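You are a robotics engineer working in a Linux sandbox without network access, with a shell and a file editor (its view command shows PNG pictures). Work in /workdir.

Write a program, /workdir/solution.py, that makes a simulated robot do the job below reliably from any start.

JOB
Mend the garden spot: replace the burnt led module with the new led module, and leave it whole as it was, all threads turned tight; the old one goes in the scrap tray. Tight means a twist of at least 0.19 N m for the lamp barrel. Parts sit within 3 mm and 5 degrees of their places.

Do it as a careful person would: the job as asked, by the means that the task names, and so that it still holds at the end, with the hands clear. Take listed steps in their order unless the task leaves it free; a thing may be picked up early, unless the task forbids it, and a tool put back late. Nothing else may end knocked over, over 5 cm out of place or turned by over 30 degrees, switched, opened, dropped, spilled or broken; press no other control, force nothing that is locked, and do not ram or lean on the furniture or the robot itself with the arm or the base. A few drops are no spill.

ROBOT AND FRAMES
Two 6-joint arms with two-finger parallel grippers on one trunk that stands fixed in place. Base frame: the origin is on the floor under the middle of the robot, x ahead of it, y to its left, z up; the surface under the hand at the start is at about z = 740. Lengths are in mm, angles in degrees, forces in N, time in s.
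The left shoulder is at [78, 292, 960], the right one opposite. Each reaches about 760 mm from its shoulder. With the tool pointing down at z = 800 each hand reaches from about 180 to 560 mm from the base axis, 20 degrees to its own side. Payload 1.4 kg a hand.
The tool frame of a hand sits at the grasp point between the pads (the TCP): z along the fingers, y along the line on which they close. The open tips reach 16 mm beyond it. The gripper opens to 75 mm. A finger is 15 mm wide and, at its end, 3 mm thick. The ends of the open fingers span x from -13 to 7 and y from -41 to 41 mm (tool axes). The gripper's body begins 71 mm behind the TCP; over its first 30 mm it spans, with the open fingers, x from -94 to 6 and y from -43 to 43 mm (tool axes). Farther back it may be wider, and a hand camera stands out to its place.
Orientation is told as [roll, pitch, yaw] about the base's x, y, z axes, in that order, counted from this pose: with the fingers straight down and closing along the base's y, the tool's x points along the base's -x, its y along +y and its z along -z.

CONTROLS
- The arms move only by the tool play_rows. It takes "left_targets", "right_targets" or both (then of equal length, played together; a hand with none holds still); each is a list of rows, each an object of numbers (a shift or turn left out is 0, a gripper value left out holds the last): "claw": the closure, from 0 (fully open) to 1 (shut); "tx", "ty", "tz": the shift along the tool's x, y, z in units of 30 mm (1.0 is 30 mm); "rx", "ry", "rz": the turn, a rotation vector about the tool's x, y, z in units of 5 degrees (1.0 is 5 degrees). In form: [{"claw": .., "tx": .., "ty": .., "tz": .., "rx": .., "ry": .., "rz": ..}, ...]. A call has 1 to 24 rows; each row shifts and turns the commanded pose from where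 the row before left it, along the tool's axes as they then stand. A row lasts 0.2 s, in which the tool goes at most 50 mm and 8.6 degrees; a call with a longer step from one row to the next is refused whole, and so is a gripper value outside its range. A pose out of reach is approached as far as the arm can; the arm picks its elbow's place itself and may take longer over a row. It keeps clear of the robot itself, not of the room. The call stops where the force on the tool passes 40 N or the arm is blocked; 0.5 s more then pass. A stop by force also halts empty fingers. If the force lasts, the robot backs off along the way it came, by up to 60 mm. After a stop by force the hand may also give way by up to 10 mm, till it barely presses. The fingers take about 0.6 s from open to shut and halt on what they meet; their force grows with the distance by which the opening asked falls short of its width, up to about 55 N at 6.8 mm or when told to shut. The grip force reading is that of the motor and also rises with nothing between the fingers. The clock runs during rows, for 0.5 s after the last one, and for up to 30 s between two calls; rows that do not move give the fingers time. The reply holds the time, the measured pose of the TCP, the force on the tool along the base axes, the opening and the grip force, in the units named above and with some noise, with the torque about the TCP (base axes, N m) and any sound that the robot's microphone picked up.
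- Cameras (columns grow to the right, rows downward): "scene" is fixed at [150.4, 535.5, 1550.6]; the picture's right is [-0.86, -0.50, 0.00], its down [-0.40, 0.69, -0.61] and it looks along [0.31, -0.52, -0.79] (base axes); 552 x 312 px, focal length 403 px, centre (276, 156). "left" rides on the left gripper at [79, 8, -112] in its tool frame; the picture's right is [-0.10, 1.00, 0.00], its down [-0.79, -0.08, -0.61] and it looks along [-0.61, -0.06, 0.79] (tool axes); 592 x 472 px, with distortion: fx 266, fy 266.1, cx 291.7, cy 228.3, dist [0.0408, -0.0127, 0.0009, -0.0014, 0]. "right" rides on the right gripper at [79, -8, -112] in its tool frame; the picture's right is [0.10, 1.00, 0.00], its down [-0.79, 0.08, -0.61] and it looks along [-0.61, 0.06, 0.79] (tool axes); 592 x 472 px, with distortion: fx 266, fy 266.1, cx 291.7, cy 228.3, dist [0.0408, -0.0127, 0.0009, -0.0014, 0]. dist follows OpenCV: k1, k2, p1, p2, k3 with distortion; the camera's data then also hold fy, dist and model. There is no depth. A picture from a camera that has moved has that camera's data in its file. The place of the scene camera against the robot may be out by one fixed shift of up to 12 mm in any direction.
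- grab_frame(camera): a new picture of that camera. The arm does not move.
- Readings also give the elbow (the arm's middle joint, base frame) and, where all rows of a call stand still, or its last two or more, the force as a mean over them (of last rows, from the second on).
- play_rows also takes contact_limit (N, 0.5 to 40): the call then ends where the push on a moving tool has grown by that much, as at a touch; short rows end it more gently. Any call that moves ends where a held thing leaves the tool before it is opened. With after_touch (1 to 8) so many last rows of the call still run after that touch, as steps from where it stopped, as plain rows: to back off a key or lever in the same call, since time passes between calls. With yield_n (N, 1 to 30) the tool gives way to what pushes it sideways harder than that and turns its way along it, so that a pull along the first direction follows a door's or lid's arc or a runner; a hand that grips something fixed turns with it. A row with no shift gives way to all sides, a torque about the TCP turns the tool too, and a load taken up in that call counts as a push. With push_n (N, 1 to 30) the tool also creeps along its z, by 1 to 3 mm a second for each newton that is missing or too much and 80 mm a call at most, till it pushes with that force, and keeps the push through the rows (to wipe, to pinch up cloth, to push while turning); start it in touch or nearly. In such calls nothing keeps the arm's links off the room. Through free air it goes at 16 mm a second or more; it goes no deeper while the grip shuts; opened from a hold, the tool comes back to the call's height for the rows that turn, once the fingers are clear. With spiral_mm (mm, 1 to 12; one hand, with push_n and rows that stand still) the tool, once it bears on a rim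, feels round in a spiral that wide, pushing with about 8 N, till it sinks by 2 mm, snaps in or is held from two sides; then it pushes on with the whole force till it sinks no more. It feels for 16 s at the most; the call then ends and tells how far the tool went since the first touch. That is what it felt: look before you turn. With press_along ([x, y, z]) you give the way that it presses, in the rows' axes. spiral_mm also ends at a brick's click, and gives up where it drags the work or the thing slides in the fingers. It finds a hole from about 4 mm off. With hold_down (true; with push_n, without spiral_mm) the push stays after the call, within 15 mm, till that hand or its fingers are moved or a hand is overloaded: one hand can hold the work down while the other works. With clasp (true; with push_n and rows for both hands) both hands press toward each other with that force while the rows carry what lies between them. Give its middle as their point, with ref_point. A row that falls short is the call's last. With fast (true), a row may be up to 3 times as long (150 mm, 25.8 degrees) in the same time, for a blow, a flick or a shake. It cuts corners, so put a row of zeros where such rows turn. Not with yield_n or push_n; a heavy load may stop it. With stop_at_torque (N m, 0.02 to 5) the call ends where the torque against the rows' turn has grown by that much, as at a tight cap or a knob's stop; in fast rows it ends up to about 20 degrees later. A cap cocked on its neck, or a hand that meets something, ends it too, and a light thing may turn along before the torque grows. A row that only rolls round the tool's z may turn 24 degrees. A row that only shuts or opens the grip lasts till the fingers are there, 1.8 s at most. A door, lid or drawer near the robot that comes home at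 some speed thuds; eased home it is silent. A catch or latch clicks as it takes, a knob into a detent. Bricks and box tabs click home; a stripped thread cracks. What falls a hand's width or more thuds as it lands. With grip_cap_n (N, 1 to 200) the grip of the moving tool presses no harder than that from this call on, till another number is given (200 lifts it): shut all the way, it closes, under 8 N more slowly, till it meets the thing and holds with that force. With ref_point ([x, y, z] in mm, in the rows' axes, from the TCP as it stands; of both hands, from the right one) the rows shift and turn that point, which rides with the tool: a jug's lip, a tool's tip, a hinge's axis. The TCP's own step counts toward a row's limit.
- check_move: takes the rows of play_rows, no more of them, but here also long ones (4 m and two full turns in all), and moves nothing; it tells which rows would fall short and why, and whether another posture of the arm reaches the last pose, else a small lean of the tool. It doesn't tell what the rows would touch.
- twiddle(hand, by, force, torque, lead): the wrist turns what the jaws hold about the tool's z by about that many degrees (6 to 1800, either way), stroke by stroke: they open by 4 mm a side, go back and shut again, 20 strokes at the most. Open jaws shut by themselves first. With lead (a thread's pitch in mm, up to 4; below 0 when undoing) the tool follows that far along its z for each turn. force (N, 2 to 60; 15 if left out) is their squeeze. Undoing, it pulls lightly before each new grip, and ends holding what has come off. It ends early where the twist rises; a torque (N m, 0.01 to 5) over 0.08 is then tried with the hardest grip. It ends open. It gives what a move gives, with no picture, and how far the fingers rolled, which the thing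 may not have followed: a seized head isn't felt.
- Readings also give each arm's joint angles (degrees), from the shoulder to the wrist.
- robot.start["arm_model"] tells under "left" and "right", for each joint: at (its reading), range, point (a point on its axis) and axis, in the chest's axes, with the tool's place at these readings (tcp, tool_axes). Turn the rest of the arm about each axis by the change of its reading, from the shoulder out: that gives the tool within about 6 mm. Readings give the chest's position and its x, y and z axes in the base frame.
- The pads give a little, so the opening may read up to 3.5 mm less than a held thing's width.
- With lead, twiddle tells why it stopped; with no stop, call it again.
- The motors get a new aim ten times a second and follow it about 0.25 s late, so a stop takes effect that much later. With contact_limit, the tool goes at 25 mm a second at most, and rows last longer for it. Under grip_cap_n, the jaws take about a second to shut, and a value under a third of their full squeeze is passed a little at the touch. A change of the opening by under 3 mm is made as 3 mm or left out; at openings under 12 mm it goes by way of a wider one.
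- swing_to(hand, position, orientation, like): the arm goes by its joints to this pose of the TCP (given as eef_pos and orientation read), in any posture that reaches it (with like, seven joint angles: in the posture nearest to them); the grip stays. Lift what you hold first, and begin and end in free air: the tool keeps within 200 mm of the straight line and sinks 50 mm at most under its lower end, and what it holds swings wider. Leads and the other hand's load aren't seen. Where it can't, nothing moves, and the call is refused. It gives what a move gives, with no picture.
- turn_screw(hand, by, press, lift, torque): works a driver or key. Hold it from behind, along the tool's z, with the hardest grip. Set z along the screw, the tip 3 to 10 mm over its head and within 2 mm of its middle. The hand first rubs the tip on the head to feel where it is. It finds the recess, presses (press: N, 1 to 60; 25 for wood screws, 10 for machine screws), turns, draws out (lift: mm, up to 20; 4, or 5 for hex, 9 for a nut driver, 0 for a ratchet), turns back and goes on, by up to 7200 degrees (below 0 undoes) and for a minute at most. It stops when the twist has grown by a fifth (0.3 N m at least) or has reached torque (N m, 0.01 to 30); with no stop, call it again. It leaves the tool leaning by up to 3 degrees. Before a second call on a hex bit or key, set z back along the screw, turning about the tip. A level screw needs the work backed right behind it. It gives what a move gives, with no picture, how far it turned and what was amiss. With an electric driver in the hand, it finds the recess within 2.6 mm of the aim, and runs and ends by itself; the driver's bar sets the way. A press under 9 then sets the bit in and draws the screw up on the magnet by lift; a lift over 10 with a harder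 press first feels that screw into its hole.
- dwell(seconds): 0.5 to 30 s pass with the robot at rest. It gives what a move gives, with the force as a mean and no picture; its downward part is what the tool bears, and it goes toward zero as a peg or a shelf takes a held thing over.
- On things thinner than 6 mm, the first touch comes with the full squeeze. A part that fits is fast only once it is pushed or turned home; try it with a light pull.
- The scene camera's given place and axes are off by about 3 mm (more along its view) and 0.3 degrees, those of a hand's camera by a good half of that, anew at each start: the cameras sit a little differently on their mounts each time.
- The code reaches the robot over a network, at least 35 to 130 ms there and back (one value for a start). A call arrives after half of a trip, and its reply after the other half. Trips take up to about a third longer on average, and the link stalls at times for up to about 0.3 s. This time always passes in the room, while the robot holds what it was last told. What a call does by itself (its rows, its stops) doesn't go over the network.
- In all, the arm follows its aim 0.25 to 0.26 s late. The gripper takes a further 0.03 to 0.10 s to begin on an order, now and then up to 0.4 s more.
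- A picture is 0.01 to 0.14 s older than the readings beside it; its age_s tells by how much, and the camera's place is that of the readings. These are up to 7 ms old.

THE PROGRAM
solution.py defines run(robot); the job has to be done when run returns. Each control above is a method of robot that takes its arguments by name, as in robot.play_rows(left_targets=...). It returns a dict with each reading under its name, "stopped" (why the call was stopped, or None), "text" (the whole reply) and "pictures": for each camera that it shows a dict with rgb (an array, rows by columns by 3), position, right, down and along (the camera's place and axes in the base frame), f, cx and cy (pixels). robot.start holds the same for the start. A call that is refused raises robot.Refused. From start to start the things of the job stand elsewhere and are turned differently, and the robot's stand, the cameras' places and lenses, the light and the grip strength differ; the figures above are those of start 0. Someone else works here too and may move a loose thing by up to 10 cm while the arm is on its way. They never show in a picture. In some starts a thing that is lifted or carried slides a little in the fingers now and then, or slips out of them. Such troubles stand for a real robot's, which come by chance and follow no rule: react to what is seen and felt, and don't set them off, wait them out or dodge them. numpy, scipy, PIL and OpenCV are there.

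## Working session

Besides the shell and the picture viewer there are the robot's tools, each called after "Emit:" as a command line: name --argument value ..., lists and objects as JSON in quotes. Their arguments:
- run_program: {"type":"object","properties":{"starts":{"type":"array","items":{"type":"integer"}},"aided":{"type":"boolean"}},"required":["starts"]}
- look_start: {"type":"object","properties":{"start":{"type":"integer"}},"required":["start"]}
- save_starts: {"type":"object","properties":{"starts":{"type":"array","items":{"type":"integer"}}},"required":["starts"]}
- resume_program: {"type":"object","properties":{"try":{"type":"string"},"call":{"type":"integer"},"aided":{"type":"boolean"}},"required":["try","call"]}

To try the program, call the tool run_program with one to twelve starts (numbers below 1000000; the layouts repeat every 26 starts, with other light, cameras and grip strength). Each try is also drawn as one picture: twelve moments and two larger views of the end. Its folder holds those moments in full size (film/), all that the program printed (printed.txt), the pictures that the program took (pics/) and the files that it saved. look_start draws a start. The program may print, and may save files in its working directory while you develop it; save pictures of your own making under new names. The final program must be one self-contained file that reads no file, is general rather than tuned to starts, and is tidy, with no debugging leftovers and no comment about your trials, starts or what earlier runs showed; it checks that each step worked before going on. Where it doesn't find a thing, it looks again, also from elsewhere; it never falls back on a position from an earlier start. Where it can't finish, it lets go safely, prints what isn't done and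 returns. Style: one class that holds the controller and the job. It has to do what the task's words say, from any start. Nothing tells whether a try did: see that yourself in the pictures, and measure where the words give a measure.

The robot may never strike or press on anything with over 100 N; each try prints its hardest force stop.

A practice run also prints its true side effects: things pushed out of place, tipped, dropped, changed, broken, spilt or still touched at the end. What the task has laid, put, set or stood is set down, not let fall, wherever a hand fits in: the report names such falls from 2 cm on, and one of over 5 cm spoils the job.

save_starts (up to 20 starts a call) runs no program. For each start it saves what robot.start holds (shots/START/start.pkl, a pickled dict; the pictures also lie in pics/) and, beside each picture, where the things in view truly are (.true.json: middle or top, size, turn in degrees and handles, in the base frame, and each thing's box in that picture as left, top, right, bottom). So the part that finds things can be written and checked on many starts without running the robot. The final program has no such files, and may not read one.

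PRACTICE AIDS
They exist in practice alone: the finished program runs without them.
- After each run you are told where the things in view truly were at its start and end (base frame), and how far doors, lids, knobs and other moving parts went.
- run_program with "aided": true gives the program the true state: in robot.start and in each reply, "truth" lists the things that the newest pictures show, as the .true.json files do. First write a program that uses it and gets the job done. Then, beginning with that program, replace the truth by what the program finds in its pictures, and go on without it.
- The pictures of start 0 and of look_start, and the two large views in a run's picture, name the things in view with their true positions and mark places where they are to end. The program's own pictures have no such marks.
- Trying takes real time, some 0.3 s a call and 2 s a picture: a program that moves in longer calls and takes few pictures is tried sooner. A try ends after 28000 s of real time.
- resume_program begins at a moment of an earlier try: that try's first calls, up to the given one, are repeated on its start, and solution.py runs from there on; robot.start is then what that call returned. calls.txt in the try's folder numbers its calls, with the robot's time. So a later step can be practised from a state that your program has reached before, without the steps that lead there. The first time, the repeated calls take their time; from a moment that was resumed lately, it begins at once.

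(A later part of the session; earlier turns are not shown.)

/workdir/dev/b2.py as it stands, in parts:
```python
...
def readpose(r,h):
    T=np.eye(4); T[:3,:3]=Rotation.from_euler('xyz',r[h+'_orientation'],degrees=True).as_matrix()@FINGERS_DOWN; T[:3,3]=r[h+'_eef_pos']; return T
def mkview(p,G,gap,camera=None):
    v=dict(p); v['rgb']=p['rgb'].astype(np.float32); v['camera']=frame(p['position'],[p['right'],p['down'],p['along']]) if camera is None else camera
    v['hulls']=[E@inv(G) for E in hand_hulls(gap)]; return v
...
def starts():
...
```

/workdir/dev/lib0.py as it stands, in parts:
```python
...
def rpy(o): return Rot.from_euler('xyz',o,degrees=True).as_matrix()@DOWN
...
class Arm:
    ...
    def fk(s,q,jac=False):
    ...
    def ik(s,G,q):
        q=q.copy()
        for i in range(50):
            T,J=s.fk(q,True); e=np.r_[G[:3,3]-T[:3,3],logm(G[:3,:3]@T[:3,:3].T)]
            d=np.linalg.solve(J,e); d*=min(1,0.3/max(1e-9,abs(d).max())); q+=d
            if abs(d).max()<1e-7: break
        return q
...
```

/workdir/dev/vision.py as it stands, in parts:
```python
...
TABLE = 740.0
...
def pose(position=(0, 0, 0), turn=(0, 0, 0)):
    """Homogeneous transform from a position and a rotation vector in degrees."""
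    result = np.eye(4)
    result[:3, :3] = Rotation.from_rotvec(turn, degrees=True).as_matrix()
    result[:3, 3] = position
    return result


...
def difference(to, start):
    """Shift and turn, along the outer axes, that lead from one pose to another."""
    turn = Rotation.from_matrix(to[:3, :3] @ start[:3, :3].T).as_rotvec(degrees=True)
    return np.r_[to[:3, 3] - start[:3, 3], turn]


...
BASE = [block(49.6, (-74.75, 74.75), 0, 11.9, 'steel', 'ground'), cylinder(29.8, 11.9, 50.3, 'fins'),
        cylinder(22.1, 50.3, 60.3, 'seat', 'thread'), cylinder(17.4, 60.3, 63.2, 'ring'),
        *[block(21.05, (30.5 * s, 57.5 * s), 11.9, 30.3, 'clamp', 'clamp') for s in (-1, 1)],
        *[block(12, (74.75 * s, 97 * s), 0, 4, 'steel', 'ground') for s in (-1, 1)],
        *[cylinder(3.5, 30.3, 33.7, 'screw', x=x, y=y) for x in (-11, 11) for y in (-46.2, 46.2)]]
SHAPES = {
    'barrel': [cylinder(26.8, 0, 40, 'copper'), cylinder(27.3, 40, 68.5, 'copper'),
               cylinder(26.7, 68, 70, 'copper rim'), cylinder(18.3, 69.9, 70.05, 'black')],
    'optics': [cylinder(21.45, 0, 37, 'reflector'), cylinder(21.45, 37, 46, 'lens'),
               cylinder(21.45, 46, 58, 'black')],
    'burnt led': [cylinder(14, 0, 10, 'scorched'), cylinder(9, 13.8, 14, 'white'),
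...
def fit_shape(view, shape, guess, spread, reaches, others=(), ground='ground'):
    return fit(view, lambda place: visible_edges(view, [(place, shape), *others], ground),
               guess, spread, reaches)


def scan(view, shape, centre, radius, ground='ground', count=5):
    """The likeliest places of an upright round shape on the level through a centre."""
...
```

```bash
cd /workdir/dev; cat > b5.py <<'E'
from b2 import *
def raised(shape,by): return [(s,lo+by,hi+by,a,b) for s,lo,hi,a,b in shape]
WHOLE=BASE+raised(SHAPES['barrel'],52)
for n,st,tr in starts():
    o=''
    for h in ('left','right'):
        G=readpose(st,h); v=mkview(st['pictures'][h],G,75); t0=time.time(); best=(None,0,0); L=np.array(tr['lamp barrel']['centre'])
        C=scan(v,SHAPES['barrel'],np.array([430,20,TABLE+52]),300); t1=time.time(); sh=[]
        for c in C:
            T,k,s=fit_shape(v,SHAPES['barrel'],pose(c),[15,15,15,4,4,1],(8,4,3)); sh.append(round(s,1))
            if s<.5: continue
            for yaw in range(-80,90,20):
                r=fit_shape(v,WHOLE,T@pose([0,0,-52],[0,0,yaw]),[15,15,15,4,4,15],(16,8,4,3))
                if r[1]>best[1]: best=r
        o+=' | %s %.1f %.1fs '%(sh,t1-t0,time.time()-t1)
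        if best[0] is not None: o+='%s %d %.2f'%(np.round(difference(best[0],pose([L[0],L[1],TABLE]))),best[1],best[2])
    print(n,o,flush=True)
E
time python b5.py
```

```text
0  | [0.9, 0.4, 0.9, 0.2, 0.1] 0.8 1.4s [14.  6. 10. -0. -2.  2.] 211 0.97 | [1.0, 0.5, 0.3, 0.2, 0.3] 0.8 1.5s [ -9. -12.  -1.   1.   2.  -3.] 105 0.95
1  | [0.9, 0.3, 0.3, 0.2, 0.3] 0.9 0.9s [-12.  -3.   2.  -0.   1.  -2.] 245 0.98 | [0.9, 0.3, 0.3, 0.3, 0.4] 0.9 0.9s [-21. -20.  -7.  -3.   3.   5.] 233 0.95
2  | [1.0, 0.2, 0.4, 0.2, 0.0] 0.8 0.8s [-6. 18. -8.  2.  2.  1.] 251 0.98 | [0.9, 0.1, 0.2, 0.3, 0.2] 0.9 0.8s [-8. 14.  1.  1.  0.  2.] 143 0.97
3  | [0.9, 0.3, 0.2, 0.1, 0.2] 0.7 0.9s [-16.  15. -10.   0.   5.   4.] 224 0.97 | [0.2, 0.3, 0.1, 0.3, 0.1] 0.8 0.1s 
4  | [0.9, 0.2, 0.3, 0.3, 0.3] 0.7 0.9s [-15.  13. -12.   4.   1.  -5.] 240 0.99 | [0.6, 0.0, 0.1, 0.2, 0.0] 0.8 0.8s [  68. -208.   -8.    7.    3.   18.] 43 0.30
5  | [0.9, 0.1, 0.2, 0.0, 0.3] 0.8 0.9s [-12.  -6.  -4.  -1.   3.  -0.] 250 0.99 | [0.1, 0.2, 0.2, 0.2, 0.0] 1.7 0.1s 
6  | [0.9, 0.2, 0.2, 0.4, 0.2] 0.8 0.9s [12. 21. -8.  4. -1. -3.] 275 0.98 | [0.8, 0.3, 0.2, 0.4, 0.2] 0.8 1.0s [ 6. -6. -3. -0.  1. -3.] 237 0.96
7  | [0.9, 0.3, 0.2, 0.2, 0.6] 0.9 1.8s [-5. -8.  1. -1.  0. -2.] 246 0.98 | [0.7, 0.2, 0.2, 0.3, 0.5] 0.9 1.7s [ 7. 27. 15.  3. -3. -0.] 217 0.96
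8  | [0.9, 0.3, 0.3, 0.1, 0.2] 0.8 0.9s [-23. -12.  -0.  -2.   3.  -2.] 248 0.98 | [0.3, 0.3, 0.2, 0.2, 0.3] 1.7 0.1s 
9  | [0.3, 0.2, 0.8, 0.1, 0.2] 0.6 0.8s [-1. -9.  5. -1. -1. -0.] 168 0.98 | [0.2, 0.2, 0.3, 0.3, 0.1] 0.8 0.1s 
10  | [0.9, 0.3, 0.2, 0.3, 0.3] 0.6 0.9s [ 5. -9.  5. -1. -1.  0.] 220 0.98 | [0.3, 0.8, 0.1, 0.3, 0.2] 0.9 0.8s [-6. -6. -2. -2.  0.  2.] 174 0.94
11  | [0.9, 0.3, 0.2, 0.3, 0.1] 0.7 0.9s [-15.   3.  -4.   0.   3.   0.] 257 1.00 | [0.8, 0.3, 0.3, 0.2, 0.5] 0.8 1.7s [15. 11. 11.  2. -2. -2.] 193 0.93
12  | [0.2, 0.1, 0.2, 0.3, 0.1] 0.9 0.1s  | [0.2, 0.4, 0.1, 0.2, 0.1] 0.7 0.1s 
13  | [1.0, 0.1, 0.2, 0.1, 0.3] 0.7 0.8s [-10.  -2.  -4.  -0.   2.  -0.] 179 1.00 | [0.3, 0.3, 0.2, 0.3, 0.2] 0.8 0.1s 
14  | [0.8, 0.6, 0.0, 0.2, 0.3] 0.7 1.5s [-12. -13.  -1.  -2.   2.  -1.] 245 0.98 | [0.9, 0.3, 0.2, 0.2, 0.3] 0.7 0.8s [13.  2.  3. -0. -3.  1.] 250 0.95
15  | [0.8, 0.2, 0.3, 0.2, 0.3] 0.7 0.8s [  9. -17.  10.  -4.  -1.   6.] 237 0.96 | [0.9, 0.4, 0.4, 0.2, 0.3] 0.7 0.8s [ 2. 12.  4.  2.  1. -2.] 234 0.93
16  | [0.9, 0.4, 0.2, 0.1, 0.2] 0.7 0.8s [-0.  7. -1.  1.  1.  2.] 272 0.97 | [0.8, 0.6, 0.3, 0.2, 0.3] 0.7 1.4s [-11. -26. -11.  -2.   4.  -1.] 195 0.95
17  | [1.0, 0.2, 0.2, 0.5, 0.0] 0.8 1.3s [-5. -5. -7.  1.  1. -3.] 235 0.98 | [1.0, 0.2, 0.2, 0.0, 0.2] 0.8 0.6s [-4.  2. -0.  0.  0.  0.] 132 0.96
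18  | [0.2, 0.0, 0.3, 0.3, 0.2] 0.7 0.1s  | [0.8, 0.2, 0.5, 0.3, 0.2] 0.6 1.5s [-4. -4. -4. -1.  1. -0.] 221 0.95
19  | [0.9, 0.1, 0.2, 0.9, 0.1] 0.8 1.4s [ 11. -14.  13.  -1.  -3.  -0.] 179 0.98 | [1.0, 0.3, 0.2, 0.3, 0.3] 0.9 0.7s [ 4. -8.  4. -0.  0. -2.] 137 0.97
20  | [0.8, 0.2, 0.2, 0.1, 0.2] 0.7 0.8s [-0. -6.  3. -1.  0. -0.] 255 0.98 | [0.8, 0.3, 0.3, 0.2, 0.4] 0.8 0.7s [12.  4.  2. -0. -2. -1.] 234 0.96
21  | [1.0, 0.3, 0.2, 0.2, 0.2] 0.8 0.8s [  6. -26.  11.  -3.  -3.  -2.] 182 0.99 | [0.2, 0.2, 0.2, 0.2, 0.2] 1.6 0.1s 
22  | [0.9, 0.2, 0.2, 0.4, 0.2] 0.7 0.9s [-15.   5.  -4.   1.   2.  -3.] 256 0.99 | [0.9, 0.2, 0.2, 0.3, 0.2] 0.9 0.9s [ -9. -13.  -5.  -1.   3.  -1.] 251 0.97
23  | [0.9, 0.1, 0.1, 0.2, 0.3] 0.9 0.8s [  2. -11.   4.  -1.  -1.  -0.] 177 0.98 | [0.3, 0.3, 0.2, 0.1, 0.1] 0.7 0.1s 
24  | [0.8, 0.3, 0.3, 0.7, 0.2] 0.7 1.7s [-2. -6.  3. -2.  1.  2.] 234 0.98 | [0.3, 0.3, 0.3, 0.3, 0.2] 0.9 0.1s 
25  | [1.0, 0.3, 0.3, 0.2, 0.0] 0.8 0.8s [-3. -3. -1. -1.  1.  1.] 197 0.98 | [0.9, 0.2, 0.2, 0.2, 0.5] 0.8 1.6s [-3. -9. -1. -1.  1. -2.] 215 0.97
real	1m27.429s
user	1m20.778s
sys	0m7.699s
```

```bash
cd /workdir/dev; cat > b6.py <<'E'
from b2 import *
from lib0 import Arm, rpy, rv
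import lib0
S=list(starts()); st=S[3][1]; print(st['arm_model']['left']); print([k for k in st])
A=Arm(st,'left')
for tilt in (0,10,20,30,40):
    o=''
    for z in (20,85,105,175):
        ok=[]
        q=A.q0.copy()
        for r in range(150,700,5):
            G=lib0.pose([60+r,300,740+z],rpy([0,-tilt,0])); 
            try: q2=A.ik(G,A.q0)
            except Exception: continue
            if np.abs(A.fk(q2)-G).max()<1e-3 and (q2>A.rng[:,0]+.05).all() and (q2<A.rng[:,1]-.05).all(): ok.append((r,np.degrees(q2)))
        o+=' z%d: %d-%d %s'%(z,ok[0][0],ok[-1][0],ok[-1][1][1:4].round()) if ok else ' none'
    print(tilt,o)
for n,st,tr in S:
    L=np.array(tr['lamp barrel']['centre']); lf=tr['leaflet']; N=np.array(tr['led module']['centre']) if 'led module' in tr else np.full(3,np.nan); a=np.radians(lf['yaw']); u=np.array([np.cos(a),np.sin(a)]); w=np.array([-u[1],u[0]]); c=np.array(lf['centre'][:2])
    f=lambda p:(round((c-p[:2])@w-96.5),round(abs((p[:2]-c)@u)-210))
    print(n,L[:2],'led',N[:2],'r',np.round(norm(N[:2]-[60,300])),'scrap',tr.get('scrap tray',{}).get('centre'),'leaflet gap lamp',f(L),'led',f(N) if N[0]==N[0] else None,lf['yaw'],np.round(st['left_eef_pos']),np.round(st['right_eef_pos']))
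E
time python b6.py
```

```text
{'at': [23.36, 2.89, 0.0, 93.19, 83.44, 90.37, 22.69], 'range': [[-148.0, 173.0], [-88.0, 118.0], [0.0, 0.0], [2.0, 175.0], [-88.0, 88.0], [2.0, 178.0], [-118.0, 118.0]], 'point': [[60.0, 300.0, -40.9], [78.4, 292.0, 0.0], [78.4, 292.0, 0.0], [90.6, 286.8, 263.7], [320.1, 187.7, 297.4], [356.9, 171.8, 223.7], [321.0, 187.5, 188.1]], 'axis': [[0.0, 0.0, -1.0], [0.3965, 0.9181, 0.0], [0.0, 0.0, 0.0], [0.3965, 0.9181, 0.0], [0.3965, 0.9181, 0.0], [0.918, -0.3964, 0.0082], [-0.0101, -0.0026, 0.9999]], 'slides': [False, False, False, False, False, False, False], 'tcp': [278.3, 188.4, 56.6], 'tool_axes': [[-0.9999, 0.0116, -0.0101], [0.0115, 0.9999, 0.0027], [0.0101, 0.0026, -0.9999]]}
['stopped', 'text', 'clock', 'left_eef_pos', 'left_orientation', 'left_contact_force', 'left_torque', 'left_finger_gap', 'left_grasp_force', 'left_joint angles', 'left_elbow', 'right_eef_pos', 'right_orientation', 'right_contact_force', 'right_torque', 'right_finger_gap', 'right_grasp_force', 'right_joint angles', 'right_elbow', 'chest position', 'chest axes', 'pictures', 'arm_model']
0  z20: 150-490 [83. 20. 78.] z85: 150-480 [74. 22. 84.] z105: 150-470 [67. 32. 81.] z175: 150-435 [52. 44. 84.]
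10  z20: 150-530 [79. 26. 65.] z85: 150-520 [72. 26. 72.] z105: 150-515 [69. 26. 74.] z175: 150-490 [60. 29. 82.]
20  z20: 150-575 [83. 19. 58.] z85: 150-565 [74. 21. 64.] z105: 150-560 [72. 23. 66.] z175: 150-535 [61. 27. 72.]
30  z20: 195-615 [81. 25. 44.] z85: 150-605 [72. 29. 49.] z105: 150-605 [75. 18. 57.] z175: 150-580 [62. 28. 60.]
40  z20: 240-655 [84. 24. 33.] z85: 205-650 [77. 22. 41.] z105: 150-645 [73. 26. 41.] z175: 150-625 [64. 28. 48.]Traceback (most recent call last):
  File "/workdir/dev/b6.py", line 19, in <module>
    L=np.array(tr['lamp barrel']['centre']); lf=tr['leaflet']; N=np.array(tr['led module']['centre']) if 'led module' in tr else np.full(3,np.nan); a=np.radians(lf['yaw']); u=np.array([np.cos(a),np.sin(a)]); w=np.array([-u[1],u[0]]); c=np.array(lf['centre'][:2])
                                                ~~^^^^^^^^^^^
KeyError: 'leaflet'

real	0m7.001s
user	0m7.041s
sys	0m0.084s
```

```bash
cd /workdir/dev; cat > b6.py <<'E'
from b2 import *
for n,st,tr in starts():
    L=np.array(tr['lamp barrel']['centre']); N=np.array(tr['led module']['centre']) if 'led module' in tr else np.full(3,np.nan)
    o=''
    if 'leaflet' in tr:
        lf=tr['leaflet'];a=np.radians(lf['yaw']); u=np.array([np.cos(a),np.sin(a)]); w=np.array([-u[1],u[0]]); c=np.array(lf['centre'][:2])
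        f=lambda p:np.round([(c-p[:2])@w-96.5,abs((p[:2]-c)@u)-210]); o='leaflet gap lamp %s led %s yaw %d'%(f(L),f(N),lf['yaw'])
    print(n,L[:2],'led',N[:2],'r',np.round(norm(N[:2]-[60,300])),'scrap',tr.get('scrap tray',{}).get('centre'),o,np.round(st['left_eef_pos']),np.round(st['right_eef_pos']),sorted(set(tr)-{'leaflet','lamp barrel','led module','scrap tray','spares tray','honeycomb louvre'}))
E
python b6.py
```

```text
0 [510.  93.] led [516. 367.] r 461.0 scrap [457.0, -204.0, 754.0]  [ 279.  185. 1017.] [ 266.  -60. 1017.] []
1 [360.  93.] led [379. 380.] r 329.0 scrap [400.0, -119.0, 754.0] leaflet gap lamp [ 137. -183.] led [113.  50.] yaw -89 [ 288.  271. 1017.] [ 268.  -54. 1017.] []
2 [460.  43.] led [497. 335.] r 438.0 scrap [473.0, -274.0, 754.0]  [ 253.  107. 1017.] [ 265.  -64. 1018.] []
3 [410.  93.] led [443. 356.] r 387.0 scrap [380.0, -137.0, 754.0] leaflet gap lamp [ 149. -198.] led [130.  67.] yaw -93 [ 278.  188. 1016.] [ 268.  -60. 1017.] []
4 [410.  93.] led [341. 381.] r 292.0 scrap [525.0, -193.0, 754.0] leaflet gap lamp [ 146. -117.] led [225. -17.] yaw -92 [ 312.  241. 1017.] [ 271.  -41. 1017.] []
5 [360.  93.] led [386. 300.] r 326.0 scrap [297.0, -177.0, 754.0] leaflet gap lamp [ 151. -184.] led [118.  22.] yaw -88 [ 307.  252. 1017.] [ 400. -299.  885.] ['daylight lens']
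6 [360.  -7.] led [340. 171.] r 308.0 scrap [331.0, -324.0, 754.0] leaflet gap lamp [ 148. -203.] led [178. -26.] yaw -93 [ 264.   70. 1017.] [ 294. -158. 1017.] ['daylight lens']
7 [360.  -7.] led [299. 307.] r 239.0 scrap [309.0, -331.0, 754.0] leaflet gap lamp [ 139. -187.] led [189.  83.] yaw -88 [ 263.   80. 1017.] [ 254. -102. 1017.] []
8 [410.  93.] led [443. 366.] r 389.0 scrap [400.0, -115.0, 754.0] leaflet gap lamp [ 144. -162.] led [101. 110.] yaw -88 [ 314.  239. 1017.] [ 400. -298.  885.] ['daylight lens']
9 [460.  93.] led [495. 315.] r 435.0 scrap [588.0, -207.0, 754.0] leaflet gap lamp [ 146. -173.] led [119. -24.] yaw -92 [ 312.  246. 1017.] [ 270.  -49. 1017.] ['daylight lens']
10 [410.  93.] led [394. 395.] r 347.0 scrap [436.0, -177.0, 754.0] leaflet gap lamp [ 146. -180.] led [162.  62.] yaw -90 [ 315.  238. 1017.] [ 264.  -69. 1017.] []
11 [360.  43.] led [329. 364.] r 277.0 scrap [367.0, -211.0, 754.0] leaflet gap lamp [ 142. -192.] led [179.  92.] yaw -91 [ 285.  175. 1017.] [ 259.  -90. 1017.] ['daylight lens']
12 [460.  -7.] led [430. 308.] r 370.0 scrap [461.0, -339.0, 754.0]  [ 303.  139. 1017.] [ 298. -151. 1017.] []
13 [460.  93.] led [421. 309.] r 361.0 scrap [474.0, -212.0, 754.0]  [ 279.  186. 1017.] [ 267.  -65. 1017.] []
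14 [360.  -7.] led [469. 263.] r 411.0 scrap [310.0, -295.0, 754.0] leaflet gap lamp [ 136. -109.] led [ 27. 161.] yaw -90 [ 261.   85. 1017.] [ 306. -137. 1018.] ['daylight lens']
15 [360.  -7.] led [314. 244.] r 260.0 scrap [481.0, -298.0, 754.0] leaflet gap lamp [ 150. -146.] led [196. -23.] yaw -90 [ 263.   74. 1018.] [ 296. -154. 1017.] ['daylight lens']
16 [410.  93.] led [426. 296.] r 366.0 scrap [541.0, -205.0, 754.0] leaflet gap lamp [ 146. -190.] led [130. -27.] yaw -90 [ 290.  165. 1017.] [ 267.  -65. 1017.] []
17 [510.  43.] led [488. 329.] r 429.0 scrap [519.0, -259.0, 754.0]  [ 253.  109. 1017.] [ 263.  -79. 1017.] []
18 [410. -57.] led [376. 218.] r 326.0 scrap [356.0, -374.0, 754.0] leaflet gap lamp [ 148. -147.] led [168.   3.] yaw -87 [ 262.   76. 1017.] [ 293. -160. 1017.] []
19 [460.  93.] led [426. 290.] r 366.0 scrap [443.0, -121.0, 754.0]  [ 289.  169. 1017.] [ 270.  -40. 1017.] []
20 [360.  -7.] led [329. 256.] r 273.0 scrap [317.0, -238.0, 754.0] leaflet gap lamp [ 147. -159.] led [173. 105.] yaw -89 [ 306.  138. 1017.] [ 258.  -92. 1017.] ['daylight lens']
21 [460.  93.] led [422. 355.] r 366.0 scrap [459.0, -191.0, 754.0] leaflet gap lamp [ 148. -136.] led [172. -21.] yaw -87 [ 292.  167. 1017.] [ 400. -301.  884.] []
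22 [360.  43.] led [317. 331.] r 259.0 scrap [327.0, -254.0, 754.0] leaflet gap lamp [ 147. -112.] led [200. -21.] yaw -92 [ 287.  174. 1017.] [ 269.  -50. 1018.] ['daylight lens']
23 [460.  -7.] led [421. 216.] r 371.0 scrap [520.0, -318.0, 754.0]  [ 265.   71. 1017.] [ 293. -164. 1017.] []
24 [410.  43.] led [387. 317.] r 327.0 scrap [404.0, -143.0, 754.0] leaflet gap lamp [ 158. -177.] led [182.  97.] yaw -90 [ 305.  143. 1017.] [ 261.  -84. 1017.] []
25 [410.  -7.] led [499. 301.] r 439.0 scrap [438.0, -341.0, 754.0] leaflet gap lamp [ 145. -203.] led [ 46. 102.] yaw -88 [ 262.   83. 1017.] [ 305. -139. 1017.] []
```

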